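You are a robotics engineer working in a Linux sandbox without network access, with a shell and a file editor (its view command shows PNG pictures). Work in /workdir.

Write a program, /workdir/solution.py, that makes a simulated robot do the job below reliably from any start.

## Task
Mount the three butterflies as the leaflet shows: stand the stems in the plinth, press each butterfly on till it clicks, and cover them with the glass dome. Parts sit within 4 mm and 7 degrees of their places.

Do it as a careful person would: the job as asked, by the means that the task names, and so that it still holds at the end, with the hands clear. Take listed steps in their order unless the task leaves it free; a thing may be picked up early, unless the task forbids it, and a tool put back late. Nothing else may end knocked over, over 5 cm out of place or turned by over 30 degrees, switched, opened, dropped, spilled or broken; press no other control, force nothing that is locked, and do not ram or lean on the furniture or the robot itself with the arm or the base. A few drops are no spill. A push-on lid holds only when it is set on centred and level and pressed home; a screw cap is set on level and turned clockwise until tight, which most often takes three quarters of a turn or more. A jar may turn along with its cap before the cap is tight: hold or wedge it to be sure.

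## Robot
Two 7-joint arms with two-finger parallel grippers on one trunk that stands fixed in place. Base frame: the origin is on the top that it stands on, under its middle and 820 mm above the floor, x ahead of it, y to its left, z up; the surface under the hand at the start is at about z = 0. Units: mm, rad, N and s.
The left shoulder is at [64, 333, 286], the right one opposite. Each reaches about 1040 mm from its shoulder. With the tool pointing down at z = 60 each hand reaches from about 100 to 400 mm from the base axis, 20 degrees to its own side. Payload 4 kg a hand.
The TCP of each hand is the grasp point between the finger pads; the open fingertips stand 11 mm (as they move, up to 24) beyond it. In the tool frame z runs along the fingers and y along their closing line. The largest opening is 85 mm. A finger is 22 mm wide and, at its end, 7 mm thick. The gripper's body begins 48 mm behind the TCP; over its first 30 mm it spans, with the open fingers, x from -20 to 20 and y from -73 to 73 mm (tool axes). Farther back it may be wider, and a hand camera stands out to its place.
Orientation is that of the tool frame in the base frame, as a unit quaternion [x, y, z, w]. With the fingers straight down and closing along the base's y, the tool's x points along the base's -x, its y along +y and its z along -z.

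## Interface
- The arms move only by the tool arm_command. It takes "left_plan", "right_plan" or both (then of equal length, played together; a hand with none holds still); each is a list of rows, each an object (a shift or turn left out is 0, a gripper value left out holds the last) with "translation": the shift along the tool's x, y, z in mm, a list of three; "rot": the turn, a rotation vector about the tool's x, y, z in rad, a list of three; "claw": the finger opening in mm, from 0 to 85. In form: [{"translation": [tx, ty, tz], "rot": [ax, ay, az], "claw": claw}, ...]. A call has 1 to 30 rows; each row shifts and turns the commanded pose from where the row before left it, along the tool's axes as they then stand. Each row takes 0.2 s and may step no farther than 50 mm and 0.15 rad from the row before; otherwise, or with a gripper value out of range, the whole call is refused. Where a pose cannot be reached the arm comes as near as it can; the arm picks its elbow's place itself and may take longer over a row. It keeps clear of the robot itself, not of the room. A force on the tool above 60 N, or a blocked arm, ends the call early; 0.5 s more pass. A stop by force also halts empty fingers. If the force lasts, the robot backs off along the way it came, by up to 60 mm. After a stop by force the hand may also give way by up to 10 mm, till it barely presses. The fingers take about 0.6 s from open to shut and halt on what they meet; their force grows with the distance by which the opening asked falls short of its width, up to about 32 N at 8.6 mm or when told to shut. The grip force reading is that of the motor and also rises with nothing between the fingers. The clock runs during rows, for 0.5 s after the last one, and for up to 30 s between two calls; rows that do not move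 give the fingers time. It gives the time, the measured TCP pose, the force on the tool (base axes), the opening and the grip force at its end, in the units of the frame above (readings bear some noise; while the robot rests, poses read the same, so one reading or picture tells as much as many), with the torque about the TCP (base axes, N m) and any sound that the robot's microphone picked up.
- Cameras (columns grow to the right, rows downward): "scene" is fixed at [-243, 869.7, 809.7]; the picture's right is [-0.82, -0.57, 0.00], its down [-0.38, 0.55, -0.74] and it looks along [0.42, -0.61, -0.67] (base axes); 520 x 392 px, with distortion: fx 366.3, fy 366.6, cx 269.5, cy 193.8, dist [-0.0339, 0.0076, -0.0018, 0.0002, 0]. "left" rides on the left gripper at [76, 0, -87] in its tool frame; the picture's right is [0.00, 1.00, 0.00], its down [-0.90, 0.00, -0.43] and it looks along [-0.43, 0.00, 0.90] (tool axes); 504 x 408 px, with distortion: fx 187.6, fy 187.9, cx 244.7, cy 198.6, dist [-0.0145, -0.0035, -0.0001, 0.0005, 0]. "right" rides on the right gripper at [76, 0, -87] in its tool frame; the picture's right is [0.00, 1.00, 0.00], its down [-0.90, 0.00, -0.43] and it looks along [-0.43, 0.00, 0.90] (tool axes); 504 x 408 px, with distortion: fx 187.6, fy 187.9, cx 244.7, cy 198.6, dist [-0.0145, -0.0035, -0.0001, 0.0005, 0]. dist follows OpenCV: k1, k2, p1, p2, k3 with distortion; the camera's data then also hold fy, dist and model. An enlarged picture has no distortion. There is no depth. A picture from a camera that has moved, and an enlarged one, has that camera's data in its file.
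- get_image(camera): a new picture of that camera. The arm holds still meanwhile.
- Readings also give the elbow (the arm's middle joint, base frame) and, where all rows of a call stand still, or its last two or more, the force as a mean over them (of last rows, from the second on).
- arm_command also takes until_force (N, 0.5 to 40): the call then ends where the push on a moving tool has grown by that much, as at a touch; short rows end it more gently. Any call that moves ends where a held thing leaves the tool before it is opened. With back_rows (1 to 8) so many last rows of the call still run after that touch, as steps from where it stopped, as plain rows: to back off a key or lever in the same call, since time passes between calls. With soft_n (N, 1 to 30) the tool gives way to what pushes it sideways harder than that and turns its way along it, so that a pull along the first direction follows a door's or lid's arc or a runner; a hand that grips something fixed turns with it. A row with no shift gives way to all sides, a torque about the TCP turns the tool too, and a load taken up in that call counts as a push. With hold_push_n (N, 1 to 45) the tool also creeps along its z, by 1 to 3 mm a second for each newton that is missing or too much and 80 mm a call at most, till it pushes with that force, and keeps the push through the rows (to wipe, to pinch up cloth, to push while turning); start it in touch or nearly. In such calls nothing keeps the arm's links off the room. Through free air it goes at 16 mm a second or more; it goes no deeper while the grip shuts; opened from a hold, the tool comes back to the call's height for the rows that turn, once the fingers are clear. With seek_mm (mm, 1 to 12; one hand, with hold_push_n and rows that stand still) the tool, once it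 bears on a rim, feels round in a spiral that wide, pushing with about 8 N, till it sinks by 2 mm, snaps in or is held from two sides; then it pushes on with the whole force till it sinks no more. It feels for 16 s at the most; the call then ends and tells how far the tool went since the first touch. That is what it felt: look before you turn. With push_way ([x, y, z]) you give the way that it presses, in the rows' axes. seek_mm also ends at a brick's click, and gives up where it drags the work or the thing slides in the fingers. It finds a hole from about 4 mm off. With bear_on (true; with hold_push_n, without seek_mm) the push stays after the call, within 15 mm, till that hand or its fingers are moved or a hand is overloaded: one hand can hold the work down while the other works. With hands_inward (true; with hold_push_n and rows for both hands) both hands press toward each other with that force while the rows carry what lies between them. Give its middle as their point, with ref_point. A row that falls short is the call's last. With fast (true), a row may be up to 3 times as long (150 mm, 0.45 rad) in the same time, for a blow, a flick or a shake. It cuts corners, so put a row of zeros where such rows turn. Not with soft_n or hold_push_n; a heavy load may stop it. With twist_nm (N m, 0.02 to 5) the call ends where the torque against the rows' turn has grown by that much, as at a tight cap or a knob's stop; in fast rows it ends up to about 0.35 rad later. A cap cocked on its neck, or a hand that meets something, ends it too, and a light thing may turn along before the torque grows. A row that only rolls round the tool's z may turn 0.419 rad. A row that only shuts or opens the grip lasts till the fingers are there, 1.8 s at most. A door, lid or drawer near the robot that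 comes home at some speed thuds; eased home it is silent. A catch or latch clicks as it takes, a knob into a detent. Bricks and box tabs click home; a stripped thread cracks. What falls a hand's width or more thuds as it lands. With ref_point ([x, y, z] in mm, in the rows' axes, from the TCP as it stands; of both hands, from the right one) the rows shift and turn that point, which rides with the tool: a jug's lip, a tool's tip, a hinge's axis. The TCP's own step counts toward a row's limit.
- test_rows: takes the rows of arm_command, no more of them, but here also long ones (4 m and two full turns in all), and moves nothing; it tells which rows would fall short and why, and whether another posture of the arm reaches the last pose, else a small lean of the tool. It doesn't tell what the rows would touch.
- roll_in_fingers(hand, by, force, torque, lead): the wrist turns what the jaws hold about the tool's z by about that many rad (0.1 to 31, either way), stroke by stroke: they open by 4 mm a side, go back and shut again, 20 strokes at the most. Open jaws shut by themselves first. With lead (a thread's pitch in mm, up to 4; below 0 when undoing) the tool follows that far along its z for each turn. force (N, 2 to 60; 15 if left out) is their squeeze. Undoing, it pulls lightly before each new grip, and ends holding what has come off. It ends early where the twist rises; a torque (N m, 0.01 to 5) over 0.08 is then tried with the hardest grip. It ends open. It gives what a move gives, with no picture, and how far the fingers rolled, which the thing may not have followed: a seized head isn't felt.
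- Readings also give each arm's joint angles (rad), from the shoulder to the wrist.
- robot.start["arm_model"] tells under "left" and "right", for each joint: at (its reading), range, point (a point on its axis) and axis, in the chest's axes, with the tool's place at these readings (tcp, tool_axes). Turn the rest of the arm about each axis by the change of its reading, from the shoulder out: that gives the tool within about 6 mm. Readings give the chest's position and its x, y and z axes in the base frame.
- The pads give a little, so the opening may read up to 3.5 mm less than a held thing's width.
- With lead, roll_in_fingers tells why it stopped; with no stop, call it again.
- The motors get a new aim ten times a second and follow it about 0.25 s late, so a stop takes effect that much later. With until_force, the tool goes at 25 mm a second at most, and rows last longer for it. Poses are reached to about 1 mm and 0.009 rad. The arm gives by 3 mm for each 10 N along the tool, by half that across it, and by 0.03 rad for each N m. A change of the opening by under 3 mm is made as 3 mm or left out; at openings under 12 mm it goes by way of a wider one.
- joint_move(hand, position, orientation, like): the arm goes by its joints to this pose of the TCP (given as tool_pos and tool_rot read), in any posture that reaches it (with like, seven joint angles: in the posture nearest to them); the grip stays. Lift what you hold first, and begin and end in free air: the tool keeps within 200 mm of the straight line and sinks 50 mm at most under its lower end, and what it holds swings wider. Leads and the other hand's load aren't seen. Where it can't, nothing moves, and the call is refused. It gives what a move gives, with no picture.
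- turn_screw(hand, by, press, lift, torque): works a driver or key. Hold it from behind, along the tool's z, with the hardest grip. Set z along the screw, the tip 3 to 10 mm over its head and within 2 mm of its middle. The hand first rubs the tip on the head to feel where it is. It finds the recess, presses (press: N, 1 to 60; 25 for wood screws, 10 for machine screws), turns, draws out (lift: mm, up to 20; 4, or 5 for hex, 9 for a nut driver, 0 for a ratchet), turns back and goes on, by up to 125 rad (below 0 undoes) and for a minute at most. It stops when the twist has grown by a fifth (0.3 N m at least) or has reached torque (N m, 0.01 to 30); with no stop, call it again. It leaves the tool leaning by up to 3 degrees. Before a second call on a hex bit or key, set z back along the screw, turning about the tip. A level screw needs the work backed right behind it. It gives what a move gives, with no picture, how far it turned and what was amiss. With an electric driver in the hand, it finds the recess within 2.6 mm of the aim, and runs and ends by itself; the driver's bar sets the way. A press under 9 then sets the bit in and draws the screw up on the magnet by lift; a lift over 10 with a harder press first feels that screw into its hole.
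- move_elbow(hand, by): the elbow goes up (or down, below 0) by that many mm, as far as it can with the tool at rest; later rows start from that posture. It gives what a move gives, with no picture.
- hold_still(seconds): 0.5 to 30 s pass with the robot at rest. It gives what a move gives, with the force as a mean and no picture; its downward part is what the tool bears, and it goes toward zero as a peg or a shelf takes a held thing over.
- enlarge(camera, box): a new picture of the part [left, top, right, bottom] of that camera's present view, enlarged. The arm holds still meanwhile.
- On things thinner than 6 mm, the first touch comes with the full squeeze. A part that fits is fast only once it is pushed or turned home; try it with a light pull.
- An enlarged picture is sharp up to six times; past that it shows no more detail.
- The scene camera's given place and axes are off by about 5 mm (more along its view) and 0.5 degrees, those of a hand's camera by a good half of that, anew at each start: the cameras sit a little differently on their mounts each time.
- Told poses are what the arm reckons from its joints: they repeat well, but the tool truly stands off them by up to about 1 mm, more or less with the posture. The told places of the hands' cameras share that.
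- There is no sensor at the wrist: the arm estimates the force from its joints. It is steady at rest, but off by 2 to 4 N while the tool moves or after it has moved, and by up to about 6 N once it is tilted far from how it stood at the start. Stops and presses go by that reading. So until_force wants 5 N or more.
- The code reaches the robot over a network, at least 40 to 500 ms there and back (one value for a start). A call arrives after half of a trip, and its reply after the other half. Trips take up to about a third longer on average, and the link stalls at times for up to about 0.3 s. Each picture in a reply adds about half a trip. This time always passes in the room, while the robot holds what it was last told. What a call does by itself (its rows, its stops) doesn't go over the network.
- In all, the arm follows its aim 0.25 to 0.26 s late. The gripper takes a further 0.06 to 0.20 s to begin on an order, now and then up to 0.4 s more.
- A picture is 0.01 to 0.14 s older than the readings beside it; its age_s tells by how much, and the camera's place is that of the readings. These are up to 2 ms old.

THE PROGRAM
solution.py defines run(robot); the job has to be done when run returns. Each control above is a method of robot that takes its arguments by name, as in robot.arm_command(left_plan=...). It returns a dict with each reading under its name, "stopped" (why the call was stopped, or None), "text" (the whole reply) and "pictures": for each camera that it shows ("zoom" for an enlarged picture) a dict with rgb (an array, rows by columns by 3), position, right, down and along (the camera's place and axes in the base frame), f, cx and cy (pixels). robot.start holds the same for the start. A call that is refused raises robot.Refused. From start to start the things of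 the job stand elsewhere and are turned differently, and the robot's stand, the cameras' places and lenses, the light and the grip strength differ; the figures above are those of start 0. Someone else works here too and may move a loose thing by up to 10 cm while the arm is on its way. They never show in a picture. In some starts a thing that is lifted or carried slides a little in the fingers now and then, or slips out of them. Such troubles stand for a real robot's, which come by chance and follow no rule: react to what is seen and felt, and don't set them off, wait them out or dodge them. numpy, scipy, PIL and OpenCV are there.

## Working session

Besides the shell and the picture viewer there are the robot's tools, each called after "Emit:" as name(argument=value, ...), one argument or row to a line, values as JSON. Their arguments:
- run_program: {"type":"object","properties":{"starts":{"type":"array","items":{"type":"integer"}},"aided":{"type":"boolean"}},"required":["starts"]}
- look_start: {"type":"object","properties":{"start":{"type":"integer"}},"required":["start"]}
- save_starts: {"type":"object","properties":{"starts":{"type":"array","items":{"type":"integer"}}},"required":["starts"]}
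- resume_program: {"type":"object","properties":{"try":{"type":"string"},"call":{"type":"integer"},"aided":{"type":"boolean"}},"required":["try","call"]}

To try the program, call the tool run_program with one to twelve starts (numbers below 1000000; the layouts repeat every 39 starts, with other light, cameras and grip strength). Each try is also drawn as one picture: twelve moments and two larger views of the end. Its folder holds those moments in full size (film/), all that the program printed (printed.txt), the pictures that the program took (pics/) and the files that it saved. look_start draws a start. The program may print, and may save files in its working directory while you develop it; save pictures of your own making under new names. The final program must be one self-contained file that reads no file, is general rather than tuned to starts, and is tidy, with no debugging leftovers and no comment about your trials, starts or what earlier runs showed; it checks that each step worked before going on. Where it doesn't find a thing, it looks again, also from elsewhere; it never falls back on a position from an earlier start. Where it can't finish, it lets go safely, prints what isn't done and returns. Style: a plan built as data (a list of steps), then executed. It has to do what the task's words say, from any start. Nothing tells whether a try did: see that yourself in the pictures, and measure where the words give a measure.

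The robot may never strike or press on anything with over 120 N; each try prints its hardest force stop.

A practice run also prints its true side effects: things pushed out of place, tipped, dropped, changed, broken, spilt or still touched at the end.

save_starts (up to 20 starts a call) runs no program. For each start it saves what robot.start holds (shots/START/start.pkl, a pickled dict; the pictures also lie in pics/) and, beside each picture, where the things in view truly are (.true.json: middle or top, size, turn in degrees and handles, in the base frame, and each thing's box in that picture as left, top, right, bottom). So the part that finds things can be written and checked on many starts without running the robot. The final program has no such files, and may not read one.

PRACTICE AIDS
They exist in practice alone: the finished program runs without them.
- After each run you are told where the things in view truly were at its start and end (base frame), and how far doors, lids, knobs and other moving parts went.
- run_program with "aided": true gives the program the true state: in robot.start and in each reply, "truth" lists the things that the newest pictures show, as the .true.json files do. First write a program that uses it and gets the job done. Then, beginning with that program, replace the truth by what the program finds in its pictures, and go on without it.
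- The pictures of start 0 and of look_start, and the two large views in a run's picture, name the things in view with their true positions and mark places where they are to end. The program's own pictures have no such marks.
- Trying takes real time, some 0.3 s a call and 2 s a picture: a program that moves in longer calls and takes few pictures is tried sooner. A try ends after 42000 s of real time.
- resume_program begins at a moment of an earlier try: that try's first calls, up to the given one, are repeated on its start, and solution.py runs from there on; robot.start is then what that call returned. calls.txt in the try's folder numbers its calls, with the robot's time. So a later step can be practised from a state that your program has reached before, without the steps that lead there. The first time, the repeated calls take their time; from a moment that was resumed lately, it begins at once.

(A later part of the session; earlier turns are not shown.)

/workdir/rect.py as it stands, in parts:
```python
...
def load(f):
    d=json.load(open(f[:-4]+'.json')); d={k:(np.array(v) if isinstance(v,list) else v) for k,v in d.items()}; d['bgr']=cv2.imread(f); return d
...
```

View /workdir/m.png

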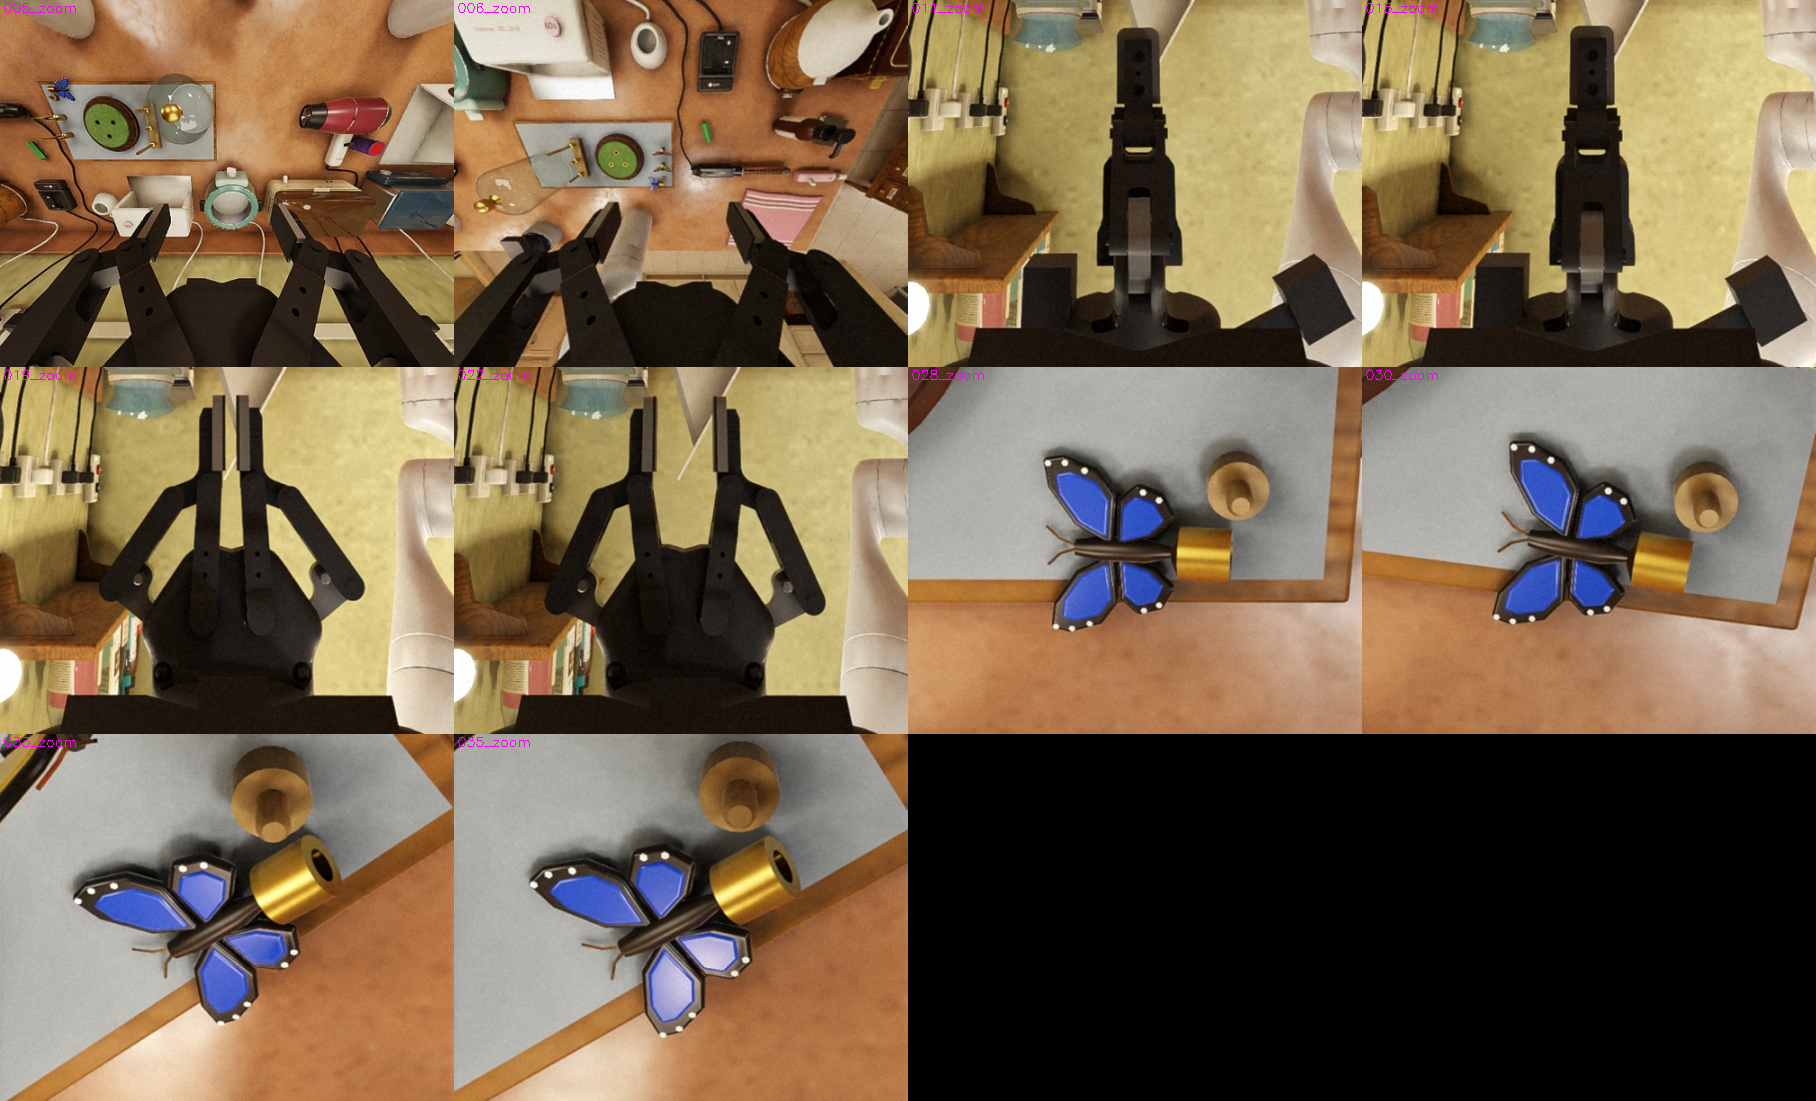

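```bash
cd /workdir; ls; cat src/10_geometry.py; cat src/20_shapes.py
```

```text
dev_collect0.py
k.py
lib0.py
m.png
m2.png
mont.py
pics
rect.py
runs
shots
solution.py
src
start0
tab.py
"""Mount three enamel butterflies on brass stems in a plinth and cover them with a glass dome.

Every thing is found by fitting its outline to the pictures of the two hand cameras.  One hand
carries a part while the other watches it from the side.  Lengths are in mm, and poses are
4 x 4 matrices in the base frame.
"""
from dataclasses import dataclass, field, replace
from itertools import product

import cv2
import numpy as np
from numpy.linalg import inv, norm
from scipy.spatial.transform import Rotation


class Setback(Exception):
    """A step did not work out; it may be tried again after a fresh look."""


# ------------------------------------------------------------------------------------ geometry

UP = np.array([0.0, 0.0, 1.0])


def shift(*offset):
    pose = np.eye(4)
    pose[:3, 3] = np.hstack(offset)
    return pose


def spin(vector):
    pose = np.eye(4)
    pose[:3, :3] = Rotation.from_rotvec(vector).as_matrix()
    return pose


def turn(axis, degrees):
    return spin(np.radians(degrees) * np.eye(3)["xyz".index(axis)])


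def rotvec(pose):
    return Rotation.from_matrix(pose[:3, :3]).as_rotvec()


def carry(pose, points):
    """Points moved by a pose, or by each of a stack of poses."""
    return points @ np.swapaxes(pose[..., :3, :3], -1, -2) + pose[..., None, :3, 3]


def unit(vectors):
    return vectors / np.maximum(norm(vectors, axis=-1, keepdims=True), 1e-9)


def dot(a, b):
    return (a * b).sum(-1)


def swing(a, b):
    """The rotation vector of the shortest turn from direction a to direction b."""
    axis = np.cross(a, b)
    return unit(axis) * np.arctan2(norm(axis), a @ b)


def tilt(pose):
    return np.degrees(norm(swing(UP, pose[:3, 2])))


def about(point, motion):
    """The motion, made round a point instead of the origin."""
    return shift(point) @ motion @ shift(-point)


def line(start, goal, stride=10.0, extra_turns=0):
    """Poses from start to goal: straight, with z swung the short way and rolled as needed."""
    tip = swing(start[:3, 2], goal[:3, 2])
    roll = rotvec(inv(spin(tip) @ start) @ goal)[2] + 2 * np.pi * extra_turns
    way = goal[:3, 3] - start[:3, 3]
    count = int(np.ceil(max(norm(way) / stride, (norm(tip) + abs(roll)) * 300 / stride, 1)))
    share = np.arange(1, count + 1)[:, None] / count
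    poses = np.tile(np.eye(4), (count, 1, 1))
    poses[:, :3, :3] = (Rotation.from_rotvec(share * tip).as_matrix() @ start[:3, :3]
                        @ Rotation.from_rotvec(share * roll * UP).as_matrix())
    poses[:, :3, 3] = start[:3, 3] + share * way
    return poses


@dataclass
class Solid:
    """A box, or a cylinder along z, centred on its frame."""
    frame: np.ndarray
    half: np.ndarray
    is_round: bool = False
    is_clear: bool = False

    def moved(self, pose):
        return replace(self, frame=pose @ self.frame)

    def local(self, points):
        return (points - self.frame[:3, 3]) @ self.frame[:3, :3]

    def distance(self, points):
        x, y, z = np.abs(self.local(points)).T
        if self.is_round:
            x, y = np.sqrt(x * x + y * y), 0.0 * y
        x, y, z = x - self.half[0], y - self.half[1], z - self.half[2]
        outside = np.sqrt(np.maximum(x, 0) ** 2 + np.maximum(y, 0) ** 2 + np.maximum(z, 0) ** 2)
        return outside + np.minimum(np.maximum(np.maximum(x, y), z), 0)

    def hides(self, points, eye, margin):
        """Whether the solid, grown by margin, stands between the eye and each point."""
        origin, half = self.local(eye), self.half + margin
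        ray = self.local(points) - origin + 1e-9
        a, b = (-half - origin) / ray, (half - origin) / ray
        enter, leave = np.minimum(a, b).max(1), np.maximum(a, b).min(1)
        if self.is_round:
            square = dot(ray[:, :2], ray[:, :2])
            nearest = -(ray[:, :2] @ origin[:2]) / square
            chord = nearest ** 2 - (origin[:2] @ origin[:2] - half[0] ** 2) / square
            chord = np.sqrt(np.maximum(chord, 0))
            enter, leave = np.maximum(enter, nearest - chord), np.minimum(leave, nearest + chord)
        return (enter < leave) & (enter < 1) & (leave > 0)

    def skin(self, spacing):
        """Points spread over the surface."""
        axes = [np.linspace(-h, h, int(np.ceil(2 * h / spacing)) + 1) for h in self.half]
        grid = np.array(list(product(*axes)))
        grid = grid[(np.abs(grid) > self.half - 1e-6).any(1)]
        if self.is_round:
            grid[:, :2] = unit(grid[:, :2]) * np.abs(grid[:, :2]).max(1, keepdims=True)
        return carry(self.frame, grid)


def box(*spans):
    spans = np.array(spans, float)
    return Solid(shift(spans.mean(1)), np.ptp(spans, axis=1) / 2)


def cylinder(radius, bottom, top, x=0.0, y=0.0, is_clear=False):
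    half = np.array([radius, radius, (top - bottom) / 2])
    return Solid(shift(x, y, (bottom + top) / 2), half, True, is_clear)


def rod(a, b, radius):
    frame = shift(a) @ spin(swing(UP, unit(b - a)))
    return cylinder(radius, -radius / 2, norm(b - a) + radius / 2).moved(frame)


# -------------------------------------------------------------------------------------- shapes
# An edge sample is a row: point, tangent, the side on which the outside lies, the way its face
# looks (the last two are zero where they do not matter), and the radius of a rounded edge.

def strand(corners, radius=0.0, facing=(0, 0, 0), rim_of=None, spacing=1.5):
    """Edge samples along a polyline; with rim_of it is the rim of a plate with that normal."""
    corners = np.array(corners, float)
    lengths = np.r_[0, np.cumsum(norm(np.diff(corners, axis=0), axis=1))]
    count = max(2, int(lengths[-1] / spacing))
    along = (np.arange(count) + 0.5) * lengths[-1] / count
    points = np.stack([np.interp(along, lengths, c) for c in corners.T], 1)
    tangents = unit(np.diff(corners, axis=0))[np.searchsorted(lengths, along) - 1]
    outside = np.cross(tangents, rim_of) if rim_of else 0 * points
    rest = np.c_[outside, np.tile(np.r_[facing, radius], (count, 1))]
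    return np.vstack([np.c_[points, side * tangents, rest] for side in ((1, -1) if radius else (1,))])


def ring(size, z, x=0.0, y=0.0, **options):
    angles = np.linspace(0, 2 * np.pi, 97)
    corners = np.c_[x + size * np.cos(angles), y + size * np.sin(angles), np.full(97, z)]
    return strand(corners, **options)


def shaft(radius, bottom, top, **options):
    return strand([(0, 0, bottom), (0, 0, top)], radius, **options)


@dataclass(eq=False)
class Shape:
    solids: list
    edges: np.ndarray
    length: float = 0.0
    grip: tuple = ()      # height of the place to grip, its depth between the pads, its width
    hub: tuple = ()       # the thick piece by which it is taken when it lies: top, width


def stem_shape(length):
    depth = 4.5 if length < 60 else 11.0
    edges = [shaft(3, 2, 20), shaft(6.5, 22, 31, spacing=1.0), shaft(3, 33, length - 2),
             ring(6.5, 22), ring(6.5, 31), ring(2, length, spacing=1.0), ring(2, 0, spacing=1.0)]
    return Shape([cylinder(3, 2, length - 2), cylinder(2, 0, length), cylinder(6.5, 22, 31)],
                 np.vstack(edges), length, (length - 1 - depth, depth, 6.0), (34.0, 13.0))


WING_RIM = [(3.9, 19.4), (9.3, 14.8), (14.3, 17.2), (15.7, 22.1), (12.6, 26.3), (13.6, 28.2),
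            (19.3, 32.1), (21.8, 39.8), (20.6, 42.8), (15.4, 42.3), (6.4, 36.5), (4.3, 32.5)]
ENAMELS = [[(3.6, 29.6), (12.8, 29.0), (17.2, 32.1), (19.4, 38.1), (18.5, 41.3), (13.6, 40.7), (6.9, 36.0)],
           [(3.0, 26.2), (4.6, 19.9), (8.6, 16.4), (12.6, 18.4), (14.0, 22.5), (11.4, 25.9)]]


def butterfly_shape():
    """The socket stands on the origin; the wings spread along y, alike on both faces."""
    edges = [shaft(6.25, 0, 12, spacing=0.8), ring(6.25, 0, spacing=1.0), ring(6.25, 12)]
    for side in (1, -1):
        edges.append(strand([(0, side * y, z) for y, z in WING_RIM], 1.2, rim_of=(side, 0, 0)))
        for face, enamel in product((1, -1), ENAMELS):
            edges.append(strand([(1.6 * face, side * y, z) for y, z in enamel + enamel[:1]], facing=(face, 0, 0)))
    solids = [cylinder(6.25, 0, 12), cylinder(2.5, 12, 37),
              box((-1.6, 1.6), (-23, 23), (27, 44)), box((-1.6, 1.6), (-17, 17), (13.5, 27))]
    return Shape(solids, np.vstack(edges), 44.0, (27.0, 8.0, 5.0), (12.3, 12.5))


def dome_shape():
    edges = [ring(54, 1.5, radius=1.5, spacing=5), shaft(12, 163, 175, spacing=1.0),
             ring(12, 175), ring(12, 163), ring(12, 151)]
    solids = [cylinder(55.5, 0, 138, is_clear=True), cylinder(42, 138, 152, is_clear=True),
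              cylinder(12, 163, 175), cylinder(6.5, 152, 179)]
    return Shape(solids, np.vstack(edges), 179.0, (169.0, 9.0, 24.0))


# The plinth's x runs from its nameplate to its back, so y is to the left as the leaflet is read.
HOLES = {"back": (21.0, 0.0), "front left": (-10.5, 18.2), "front right": (-10.5, -18.2)}
FELT_TOP, HOLE_DEPTH, DOME_LEDGE, SOCKET_DEPTH = 26.0, 20.0, 16.0, 10.0
BOARD_TOP = 8.0
RACK_FLOOR, PEG_TOP = 12.0, 16.0


def plinth_shape():
    edges = [ring(size, FELT_TOP, *hole, spacing=1.2) for hole in HOLES.values() for size in (3.5, 5.75)]
    edges += [ring(48.5, FELT_TOP - 1.5, spacing=3), ring(48.5, DOME_LEDGE, spacing=6), ring(64, 0, spacing=6)]
    return Shape([cylinder(64, 0, 12), cylinder(60, 12, DOME_LEDGE), cylinder(48.5, DOME_LEDGE, FELT_TOP - 1.5),
                  cylinder(47, DOME_LEDGE, FELT_TOP)], np.vstack(edges))


def board_shape():
    felt = [(x * 88, y * 193, BOARD_TOP) for x, y in ((1, 1), (1, -1), (-1, -1), (-1, 1), (1, 1))]
    solids = [box((-95, 95), (-200, 200), (0, BOARD_TOP)), box((-50, 54), (37, 57), (0, 28))]
    solids += [cylinder(size, 0, top, x, -171) for x in (-62, -20, 22) for size, top in ((7, PEG_TOP), (2.5, 25))]
    return Shape(solids, strand(felt, spacing=5))


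BUTTERFLY = butterfly_shape()
SHAPES = {"plinth": plinth_shape(), "board": board_shape(), "dome": dome_shape(),
          "long stem": stem_shape(105), "medium stem": stem_shape(75), "short stem": stem_shape(45),
          "blue butterfly": BUTTERFLY, "orange butterfly": BUTTERFLY, "yellow butterfly": BUTTERFLY}

# Space to keep out of, in the board's frame: the wall, its shelf, and the salon's things all round.
KEEP_OUT = [box((335, 900), (-900, 1200), (0, 1200)), box((200, 400), (-600, -30), (420, 640)),
            box((145, 400), (-900, 1200), (0, 120)), box((108, 400), (160, 330), (0, 85)),
            box((-90, 400), (-900, -235), (0, 55)), box((30, 400), (-900, -410), (0, 200)),
            box((-60, 400), (375, 1200), (0, 110)), box((-110, 400), (580, 1200), (0, 290))]
TABLE_AND_POST = [box((-400, 900), (-1200, 1200), (-200, 0)), box((-160, 55), (-60, 60), (0, 1000))]


@dataclass(eq=False)
class Body:
    name: str
    pose: np.ndarray

    @property
    def shape(self):
        return SHAPES[self.name]

    def solids(self):
        return [solid.moved(self.pose) for solid in self.shape.solids]

    def at(self, height):
        """The point at that height on its axis."""
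        return self.pose[:3, 3] + height * self.pose[:3, 2]


def fingertip(gap):
    """How far the fingertips stand beyond the TCP; the linkage swings them out as they shut."""
    return np.sqrt(57.5 ** 2 - (gap / 2 - 5.7) ** 2) - 33.0


def gripper(gap):
    """The fingers, their linkage, the palm and the camera, in the tool frame."""
    tip, inner = fingertip(gap), gap / 2
    solids = [box((-22, 22), (-38, 38), (-80, -63)), cylinder(42, -150, -80), box((30, 95), (-22, 22), (-135, -92))]
    for side in (1, -1):
        for width, (y0, y1), span in ((11, (0, 7), (tip - 37.5, tip)), (7.5, (7, 14), (tip - 40, tip - 5)),
                                      (14, (0, 18), (tip - 52, tip - 36))):
            solids.append(box((-width, width), (side * (inner + y0), side * (inner + y1)), span))
        for width, a, b in ((19.5, (13.2, -77.5), (inner + 7.5, tip - 44.5)),
                            (14, (inner + 7.5, tip - 44.5), (inner + 25.5, tip - 51)),
                            (11, (inner + 25.5, tip - 51), (56 + gap / 14, -63 - gap / 3.5)),
                            (11, (30.6, -83.5), (56 + gap / 14, -63 - gap / 3.5))):
            a, b = np.array([0, side * a[0], a[1]]), np.array([0, side * b[0], b[1]])
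            link = box((-width, width), (-6.5, 6.5), (-6, norm(b - a) + 6))
            solids.append(link.moved(shift(a) @ spin(swing(UP, unit(b - a)))))
    return solids
```

```bash
cd /workdir; cat dev_collect0.py; cat lib0.py; cat rect.py; cat mont.py; cat tab.py; ls runs; ls shots/0 shots/0/pics
```

```text
DOWN=turn('y',180)
def tp(az,lean=0): return turn('z',az-180)@turn('y',lean)@DOWN
class Q:
    def __init__(s,robot): s.r=robot; s.st=robot.start; s.log=[]
    def pose(s,h):
        T=shift(s.st[h+'_tool_pos']); T[:3,:3]=Rotation.from_quat(s.st[h+'_tool_rot']).as_matrix(); return T
    def go(s,h,G,claw=None,k=0,stride=40):
        A=s.pose(h); P=line(A,G,stride,k); rows=[]
        for B in P:
            D=inv(A)@B; rows.append({'translation':D[:3,3].tolist(),'rot':rotvec(D).tolist()}); A=B
            if claw is not None: rows[-1]['claw']=claw
        for i in range(0,len(rows),30):
            s.st=s.r.arm_command(**{h+'_plan':rows[i:i+30]})
            if s.st['stopped']: print(s.st['stopped'])
        print(h,s.st[h+'_tool_pos'],np.round(s.st[h+'_joint angles'],2),s.st[h+'_elbow'])
    def zoom(s,h,P,half,tag):
        pic=s.r.start['pictures'][h]; T=s.pose(h)
        Ct=np.array([[0,1,0],[-.9032,0,-.4291],[-.4291,0,.9032]]).T
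        v=Ct.T@(carry(inv(T),np.array([P],float))[0]-[76,0,-87])
        u=pic['cx']+pic['f']*v[0]/v[2];w=pic['cy']+pic['f']*v[1]/v[2]
        c=min(204,max(34,pic['f']*half/v[2]));a=c*504/408
        u=np.clip(u,a,504-a);w=np.clip(w,c,408-c)
        r=s.r.enlarge(camera=h,box=[float(u-a),float(w-c),float(u+a),float(w+c)])
        s.log.append(dict(tag=tag,hand=h,pic=r['pictures']['zoom'],poses={g:s.pose(g) for g in ['left','right']},gaps={g:s.st[g+'_finger_gap'] for g in ['left','right']},truth=r.get('truth')))
        return r
def run(robot):
    import pickle
    q=Q(robot)
    q.go('left',shift(310,-40,313)@tp(180)); q.go('right',shift(324,-450,313)@tp(270)); q.go('right',shift(324,-450,313)@tp(0))
    for h in ['left','right']: q.zoom(h,[275,-250,0],999,'wide')
    # the left gripper seen by the right camera
    q.go('right',shift(330,-420,260)@tp(270,-45))
    for az in [180,270]:
        for gap in [6,30]:
            q.go('left',shift(330,-180,250)@tp(az),claw=gap); q.go('left',shift(330,-180,250)@tp(az),claw=gap)
            q.zoom('right',[330,-180,300],90,f'grip{az}_{gap}')
    q.go('left',shift(310,-40,313)@tp(180),claw=85)
    q.go('right',shift(324,-450,313)@tp(0))
    for az,el in [(0,0),(40,0),(-40,-15),(-20,15)]:
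        T=shift(197,-398,13)@tp(az,el)@shift(0,0,-95)
        q.go('right',T); q.zoom('right',[197,-398,13],30,'fly')
    pickle.dump(q.log,open('log.pkl','wb'))
import numpy as np, cv2, pickle
from scipy.spatial.transform import Rotation as Rot
DOWN=np.array([[-1.,0,0],[0,1,0],[0,0,-1]])
def rz(a): return Rot.from_euler('z',a,degrees=True).as_matrix()
def ry(a): return Rot.from_euler('y',a,degrees=True).as_matrix()
def rx(a): return Rot.from_euler('x',a,degrees=True).as_matrix()
class B:
    def __init__(s,robot):
        s.r=robot; s.st=robot.start; s.n=0
    def pose(s,h): return np.array(s.st[h+'_tool_pos'],float),Rot.from_quat(s.st[h+'_tool_rot']).as_matrix()
    def move(s,h,p,R,claw=None,step=40,**k):
        p0,R0=s.pose(h); p=np.array(p,float)
        rv=Rot.from_matrix(R0.T@R).as_rotvec()
        n=int(max(1,np.ceil(np.linalg.norm(p-p0)/step),np.ceil(np.linalg.norm(rv)/0.14)))
        rows=[];Rc=R0
        for i in range(n):
            row={'translation':(Rc.T@(p-p0)/n).tolist(),'rot':(rv/n).tolist()}
            if claw is not None: row['claw']=claw
            rows.append(row); Rc=Rc@Rot.from_rotvec(rv/n).as_matrix()
        for i in range(0,n,30):
            s.st=s.r.arm_command(**{h+'_plan':rows[i:i+30]},**k)
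        print('move',h,np.round(p),s.st[h+'_tool_pos'],s.st['stopped'],np.round(s.st[h+'_joint angles'],2),list(s.st['pictures']))
        return s.st
class Arm:
    def __init__(s,start,h):
        m=start['arm_model'][h]; C=np.array(start['chest axes']).T; c=np.array(start['chest position'])
        s.q0=np.array(m['at']); s.lim=np.array(m['range'])
        s.P=np.array(m['point'])@C.T+c; s.A=np.array(m['axis'])@C.T; s.A/=np.linalg.norm(s.A,axis=1)[:,None]
        s.t=C@np.array(m['tcp'])+c; s.R=C@np.array(m['tool_axes']).T
    def fk(s,q):
        R=np.eye(3);t=np.zeros(3);P=[];A=[]
        for i in range(7):
            p=R@s.P[i]+t;a=R@s.A[i];P.append(p);A.append(a)
            Q=Rot.from_rotvec(a*(q[i]-s.q0[i])).as_matrix()
            R=Q@R;t=Q@(t-p)+p
        return R@s.t+t,R@s.R,np.array(P),np.array(A)
    def ik(s,p,R,q,it=100):
        q=np.array(q,float)
        for _ in range(it):
            t,Rt,P,A=s.fk(q)
            e=np.r_[p-t,300*Rot.from_matrix(R@Rt.T).as_rotvec()]
            if np.linalg.norm(e)<0.1: return q
            J=np.vstack([np.cross(A,t-P).T,300*A.T])
            dq=J.T@np.linalg.solve(J@J.T+100*np.eye(6),e)
            dq*=min(1,0.3/np.abs(dq).max())
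            q=np.clip(q+dq,s.lim[:,0]+.05,s.lim[:,1]-.05)
        return None
CAM=np.array([76,0,-87.])
def tool_for_view(target,dist,az,el,below=False):
    """camera at azimuth az / elevation el from the target, target on the optical axis"""
    d=np.array([np.cos(np.radians(el))*np.cos(np.radians(az)),np.cos(np.radians(el))*np.sin(np.radians(az)),np.sin(np.radians(el))])
    c=np.array(target)+dist*d; al=-d
    right=np.array([-np.sin(np.radians(az)),np.cos(np.radians(az)),0])
    if below: right=-right
    dn=np.cross(al,right)
    Rc=np.array([right,dn,al]).T
    Ct=np.array([[0,1,0],[-.9032,0,-.4291],[-.4291,0,.9032]]).T
    R=Rc@Ct.T
    return c-R@CAM,R
def zoom_at(b,h,P,mag):
    p,R=b.pose(h); pic=b.r.start['pictures'].get(h,{'cx':250,'cy':200,'f':188})
    Ct=np.array([[0,1,0],[-.9032,0,-.4291],[-.4291,0,.9032]]).T
    v=(R@Ct).T@(np.array(P)-p-R@CAM)
    u=pic['cx']+pic['f']*v[0]/v[2];w=pic['cy']+pic['f']*v[1]/v[2]
    a,c=252/mag,204/mag
    u=np.clip(u,a,504-a);w=np.clip(w,c,408-c)
    return b.r.enlarge(camera=h,box=[float(u-a),float(w-c),float(u+a),float(w+c)])
def tool(az,lean):
    """camera side toward azimuth az; lean>0: tool body leans away from the camera side (camera on top)"""
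    return rz(az-180)@ry(lean)@DOWN
class B2(B):
    def say(s,h,tag):
        st=s.st; print(tag,st[h+'_tool_pos'],'F',st[h+'_wrist_force'],'gap',st[h+'_finger_gap'],st[h+'_grasp_force'],'|',(st["stopped"] or "")[:70],"|",[l for l in st['text'].split('\n') if 'sound' in l or 'hear' in l or 'click' in l or 'push' in l])
    def go(s,h,p,R,claw=None,step=40,say=None,**k):
        p0,R0=s.pose(h); p=np.array(p,float)
        rv=Rot.from_matrix(R0.T@R).as_rotvec()
        n=int(max(1,np.ceil(np.linalg.norm(p-p0)/step),np.ceil(np.linalg.norm(rv)/0.14)))
        rows=[];Rc=R0
        for i in range(n):
            row={'translation':(Rc.T@(p-p0)/n).tolist(),'rot':(rv/n).tolist()}
            if claw is not None: row['claw']=claw
            rows.append(row); Rc=Rc@Rot.from_rotvec(rv/n).as_matrix()
        for i in range(0,n,30):
            s.st=s.r.arm_command(**{h+'_plan':rows[i:i+30]},**k)
        if say or s.st['stopped']: s.say(h,say or 'go')
    def cmd(s,h,rows,say=None,**k):
        s.st=s.r.arm_command(**{h+'_plan':rows},**k)
        if say or s.st['stopped']: s.say(h,say or 'cmd')
    def shift(s,h,d,n=1,say=None,**k):
        R=s.pose(h)[1]; s.cmd(h,[{'translation':(R.T@np.array(d,float)/n).tolist()}]*n,say,**k)
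    def truth(s,r,key):
        for t in r['truth']:
            if key in t['name']: print('   T',t['name'],t['centre'],t.get('yaw'),t.get('tilt'),t.get('foot_top_z'),t.get('size'))
import cv2,numpy as np,json
def load(f):
    d=json.load(open(f[:-4]+'.json')); d={k:(np.array(v) if isinstance(v,list) else v) for k,v in d.items()}; d['bgr']=cv2.imread(f); return d
def proj(d,P):
    Q=P-d['position']; z=Q@d['along']; x=Q@d['right']/z; y=Q@d['down']/z
    if 'dist' in d:
        k=d['dist']; r2=x*x+y*y; g=1+k[0]*r2+k[1]*r2*r2
        x,y=x*g+2*k[2]*x*y+k[3]*(r2+2*x*x),y*g+k[2]*(r2+2*y*y)+2*k[3]*x*y
    return np.stack([d['cx']+d['f']*x,d['cy']+d.get('fy',d['f'])*y],-1)
def rect(f,o,a,b,ra,rb,s=10,grid=5):
    d=load(f); o=np.array(o,float)
    if a is None:
        v=o-d['position']; a=np.array([v[1],-v[0],0]); 
    a=np.array(a,float);a/=np.linalg.norm(a); b=np.array(b,float); b/=np.linalg.norm(b)
    A=np.arange(ra[0],ra[1],1/s);Bv=np.arange(rb[1],rb[0],-1/s)
    P=o+A[None,:,None]*a+Bv[:,None,None]*b
    uv=proj(d,P).astype(np.float32)
    im=cv2.remap(d['bgr'],uv[...,0],uv[...,1],cv2.INTER_CUBIC); ov=im.copy()
    for t in range(int(np.ceil(ra[0]/grid))*grid,ra[1],grid):
        x=int(round((t-ra[0])*s)); cv2.line(ov,(x,0),(x,im.shape[0]),(255,255,0),1); cv2.putText(im,str(t),(x+1,10),0,.33,(255,255,255));cv2.putText(ov,str(t),(x+1,10),0,.33,(255,255,255))
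    for t in range(int(np.ceil(rb[0]/grid))*grid,rb[1],grid):
        y=int(round((rb[1]-t)*s)); cv2.line(ov,(0,y),(im.shape[1],y),(255,255,0),1); cv2.putText(im,str(t),(0,y-1),0,.33,(255,255,255));cv2.putText(ov,str(t),(0,y-1),0,.33,(255,255,255))
    return cv2.addWeighted(im,.7,ov,.3,0)
def hs(ims):
    H=max(i.shape[0] for i in ims)
    return np.hstack([np.pad(i,((0,H-i.shape[0]),(0,4),(0,0))) for i in ims])
import cv2,numpy as np,sys
# usage: mont.py cols scale files...
cols=int(sys.argv[1]); sc=float(sys.argv[2]); fs=sys.argv[3:]
ims=[cv2.imread(f) for f in fs]
H=max(i.shape[0] for i in ims);W=max(i.shape[1] for i in ims)
out=[]
for f,i in zip(fs,ims):
    o=np.zeros((H,W,3),np.uint8);o[:i.shape[0],:i.shape[1]]=i
    o=cv2.resize(o,None,fx=sc,fy=sc,interpolation=cv2.INTER_CUBIC if sc>1 else cv2.INTER_AREA)
    cv2.putText(o,f.split('/')[-1][:-4],(3,12),0,0.45,(255,0,255),1)
    out.append(o)
while len(out)%cols: out.append(out[0]*0)
cv2.imwrite('/workdir/m.png',np.vstack([np.hstack(out[i:i+cols]) for i in range(0,len(out),cols)]))
import json,pickle,sys
for s in range(40):
    T={}
    for c in ['scene','left','right']:
        for t in json.load(open(f'shots/{s}/pics/000_{c}.true.json'))['things']:
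            T[t['name']]=t
    d=pickle.load(open(f'shots/{s}/start.pkl','rb'))
    print(s,'L',d['left_tool_pos'],'R',d['right_tool_pos'],'scene',d['pictures']['scene']['position'], d['chest position'])
    for n,t in sorted(T.items()):
        if any(k in n for k in ['stem','butterfly','dome','plinth']):
            print('   ',n,t['centre'],t.get('yaw'),t.get('tilt'),t.get('foot_top_z'),t.get('size'))
002_start1
004_start0
005_start1
005_start10
005_start22
005_start24
005_start33
005_start7
006_start0
007_start3
008_start26
009_start26
010_start26
011_start26
012_start14
shots/0:
pics
start.pkl

shots/0/pics:
000_left.json
000_left.png
000_left.true.json
000_right.json
000_right.png
000_right.true.json
000_scene.json
000_scene.png
000_scene.true.json
```

View /workdir/start0/pics/000_scene.png

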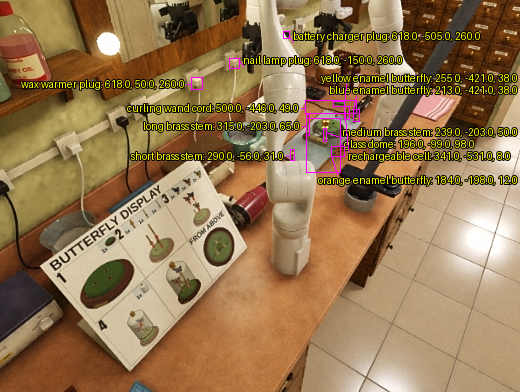

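```bash
cd /workdir; ls runs/012_start14/pics; python mont.py 2 1.5 runs/012_start14/pics/005*.png runs/012_start14/pics/006*.png runs/012_start14/pics/028*.png runs/012_start14/pics/033*.png; python -c "
import pickle
L=pickle.load(open('runs/012_start14/log.pkl','rb'))
for l in L:
    print(l['tag'],l['hand'],l['pic']['rgb'].shape,l['pic']['f'],l['pic']['cx'],l['pic']['cy'], list(l['pic']))
for t in L[0]['truth']: print(t)
"
```

```text
000_left.json
000_left.png
000_right.json
000_right.png
000_scene.json
000_scene.png
005_zoom.json
005_zoom.png
006_zoom.json
006_zoom.png
011_zoom.json
011_zoom.png
015_zoom.json
015_zoom.png
019_zoom.json
019_zoom.png
022_zoom.json
022_zoom.png
028_zoom.json
028_zoom.png
030_zoom.json
030_zoom.png
033_zoom.json
033_zoom.png
035_zoom.json
035_zoom.png
wide left (408, 504, 3) 167.5 243.4 197.4 ['position', 'right', 'down', 'along', 'f', 'cx', 'cy', 'age_s', 'rgb']
wide right (408, 504, 3) 167.5 243.4 197.4 ['position', 'right', 'down', 'along', 'f', 'cx', 'cy', 'age_s', 'rgb']
grip180_6 right (408, 504, 3) 723.7 251.0 -133.4 ['position', 'right', 'down', 'along', 'f', 'cx', 'cy', 'age_s', 'rgb']
grip180_30 right (408, 504, 3) 723.7 251.0 -133.4 ['position', 'right', 'down', 'along', 'f', 'cx', 'cy', 'age_s', 'rgb']
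grip270_6 right (408, 504, 3) 723.7 251.0 -133.4 ['position', 'right', 'down', 'along', 'f', 'cx', 'cy', 'age_s', 'rgb']
grip270_30 right (408, 504, 3) 723.7 251.0 -133.4 ['position', 'right', 'down', 'along', 'f', 'cx', 'cy', 'age_s', 'rgb']
fly right (408, 504, 3) 1124.1 284.4 224.2 ['position', 'right', 'down', 'along', 'f', 'cx', 'cy', 'age_s', 'rgb']
fly right (408, 504, 3) 1124.1 294.6 235.2 ['position', 'right', 'down', 'along', 'f', 'cx', 'cy', 'age_s', 'rgb']
fly right (408, 504, 3) 1124.1 251.3 259.6 ['position', 'right', 'down', 'along', 'f', 'cx', 'cy', 'age_s', 'rgb']
fly right (408, 504, 3) 1124.1 256.4 251.2 ['position', 'right', 'down', 'along', 'f', 'cx', 'cy', 'age_s', 'rgb']
{'name': 'long brass stem', 'centre': [315.0, -203.0, 65.0], 'size': [13.0, 13.0, 105.0], 'yaw': -90.0, 'tilt': 0, 'foot_top_z': [12.0, 117.0]}
{'name': 'medium brass stem', 'centre': [239.0, -203.0, 50.0], 'size': [13.0, 13.0, 75.0], 'yaw': -90.0, 'tilt': 0, 'foot_top_z': [12.0, 87.0]}
{'name': 'short brass stem', 'centre': [277.0, -203.0, 35.0], 'size': [13.0, 13.0, 45.0], 'yaw': -90.0, 'tilt': 0, 'foot_top_z': [12.0, 57.0]}
{'name': 'glass dome', 'centre': [239.0, -108.0, 98.0], 'size': [111.0, 111.0, 179.0], 'yaw': -58.0, 'tilt': 0, 'foot_top_z': [8.0, 187.0]}
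{'name': 'blue enamel butterfly', 'centre': [197.0, -398.0, 13.0], 'size': [46.0, 12.0, 44.0], 'yaw': 180.0, 'tilt': 97, 'foot_top_z': [4.0, 22.0]}
{'name': 'orange enamel butterfly', 'centre': [297.0, -421.0, 38.0], 'size': [46.0, 12.0, 44.0], 'yaw': -90.0, 'tilt': 0, 'foot_top_z': [16.0, 60.0]}
{'name': 'yellow enamel butterfly', 'centre': [255.0, -421.0, 38.0], 'size': [46.0, 12.0, 44.0], 'yaw': -90.0, 'tilt': 0, 'foot_top_z': [16.0, 60.0]}
{'name': 'wax heat dial', 'centre': [387.0, -10.0, 40.0], 'handles': [[382.0, -10.0, 40.0]], 'moves': 'turns', 'axis': [1.0, 0.0, 0.0], 'pivot': [396.0, -10.0, 40.0], 'now': 0.0, 'shut_open': [0.0, 140.0]}
{'name': 'curling wand switch', 'centre': [235.0, -530.0, 44.0], 'handles': [[233.0, -530.0, 50.0]], 'moves': 'turns', 'axis': [0.0, 1.0, 0.0], 'pivot': [240.0, -530.0, 34.0], 'now': -0.0, 'shut_open': [0.0, 50.0]}
{'name': 'curling wand plug', 'centre': [618.0, -440.0, 260.0], 'size': [26.0, 22.0, 28.0], 'yaw': -90.0, 'tilt': 90, 'foot_top_z': [249.0, 271.0]}
{'name': 'battery charger plug', 'centre': [618.0, -505.0, 260.0], 'size': [26.0, 22.0, 28.0], 'yaw': -90.0, 'tilt': 90, 'foot_top_z': [249.0, 271.0]}
{'name': 'lavender oil bottle pump', 'centre': [349.0, -715.0, 157.0], 'handles': [[355.0, -715.0, 163.0]], 'moves': 'slides', 'axis': [0.0, 0.0, -1.0], 'now': -0.0, 'shut_open': [0.0, 14.0]}
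{'name': 'toothbrush charger plug', 'centre': [618.0, -350.0, 260.0], 'size': [26.0, 22.0, 28.0], 'yaw': -90.0, 'tilt': 90, 'foot_top_z': [249.0, 271.0]}
{'name': 'rechargeable cell', 'centre': [341.0, -531.0, 8.0], 'size': [17.0, 50.0, 17.0], 'yaw': -70.0, 'tilt': 9, 'foot_top_z': [-1.0, 18.0]}
{'name': 'curling wand cord', 'centre': [500.0, -446.0, 49.0], 'corners': [[240.0, -497.0, 14.0], [240.0, -497.0, 14.0], [614.0, -440.0, 227.0], [617.0, -391.0, 46.0]], 'top_z': 240.0}
{'name': 'nail lamp button', 'centre': [505.0, -275.0, 109.0], 'handles': [[505.0, -275.0, 112.0]], 'moves': 'slides', 'axis': [0.0, 0.0, -1.0], 'now': -0.0, 'shut_open': [0.0, 3.0]}
```

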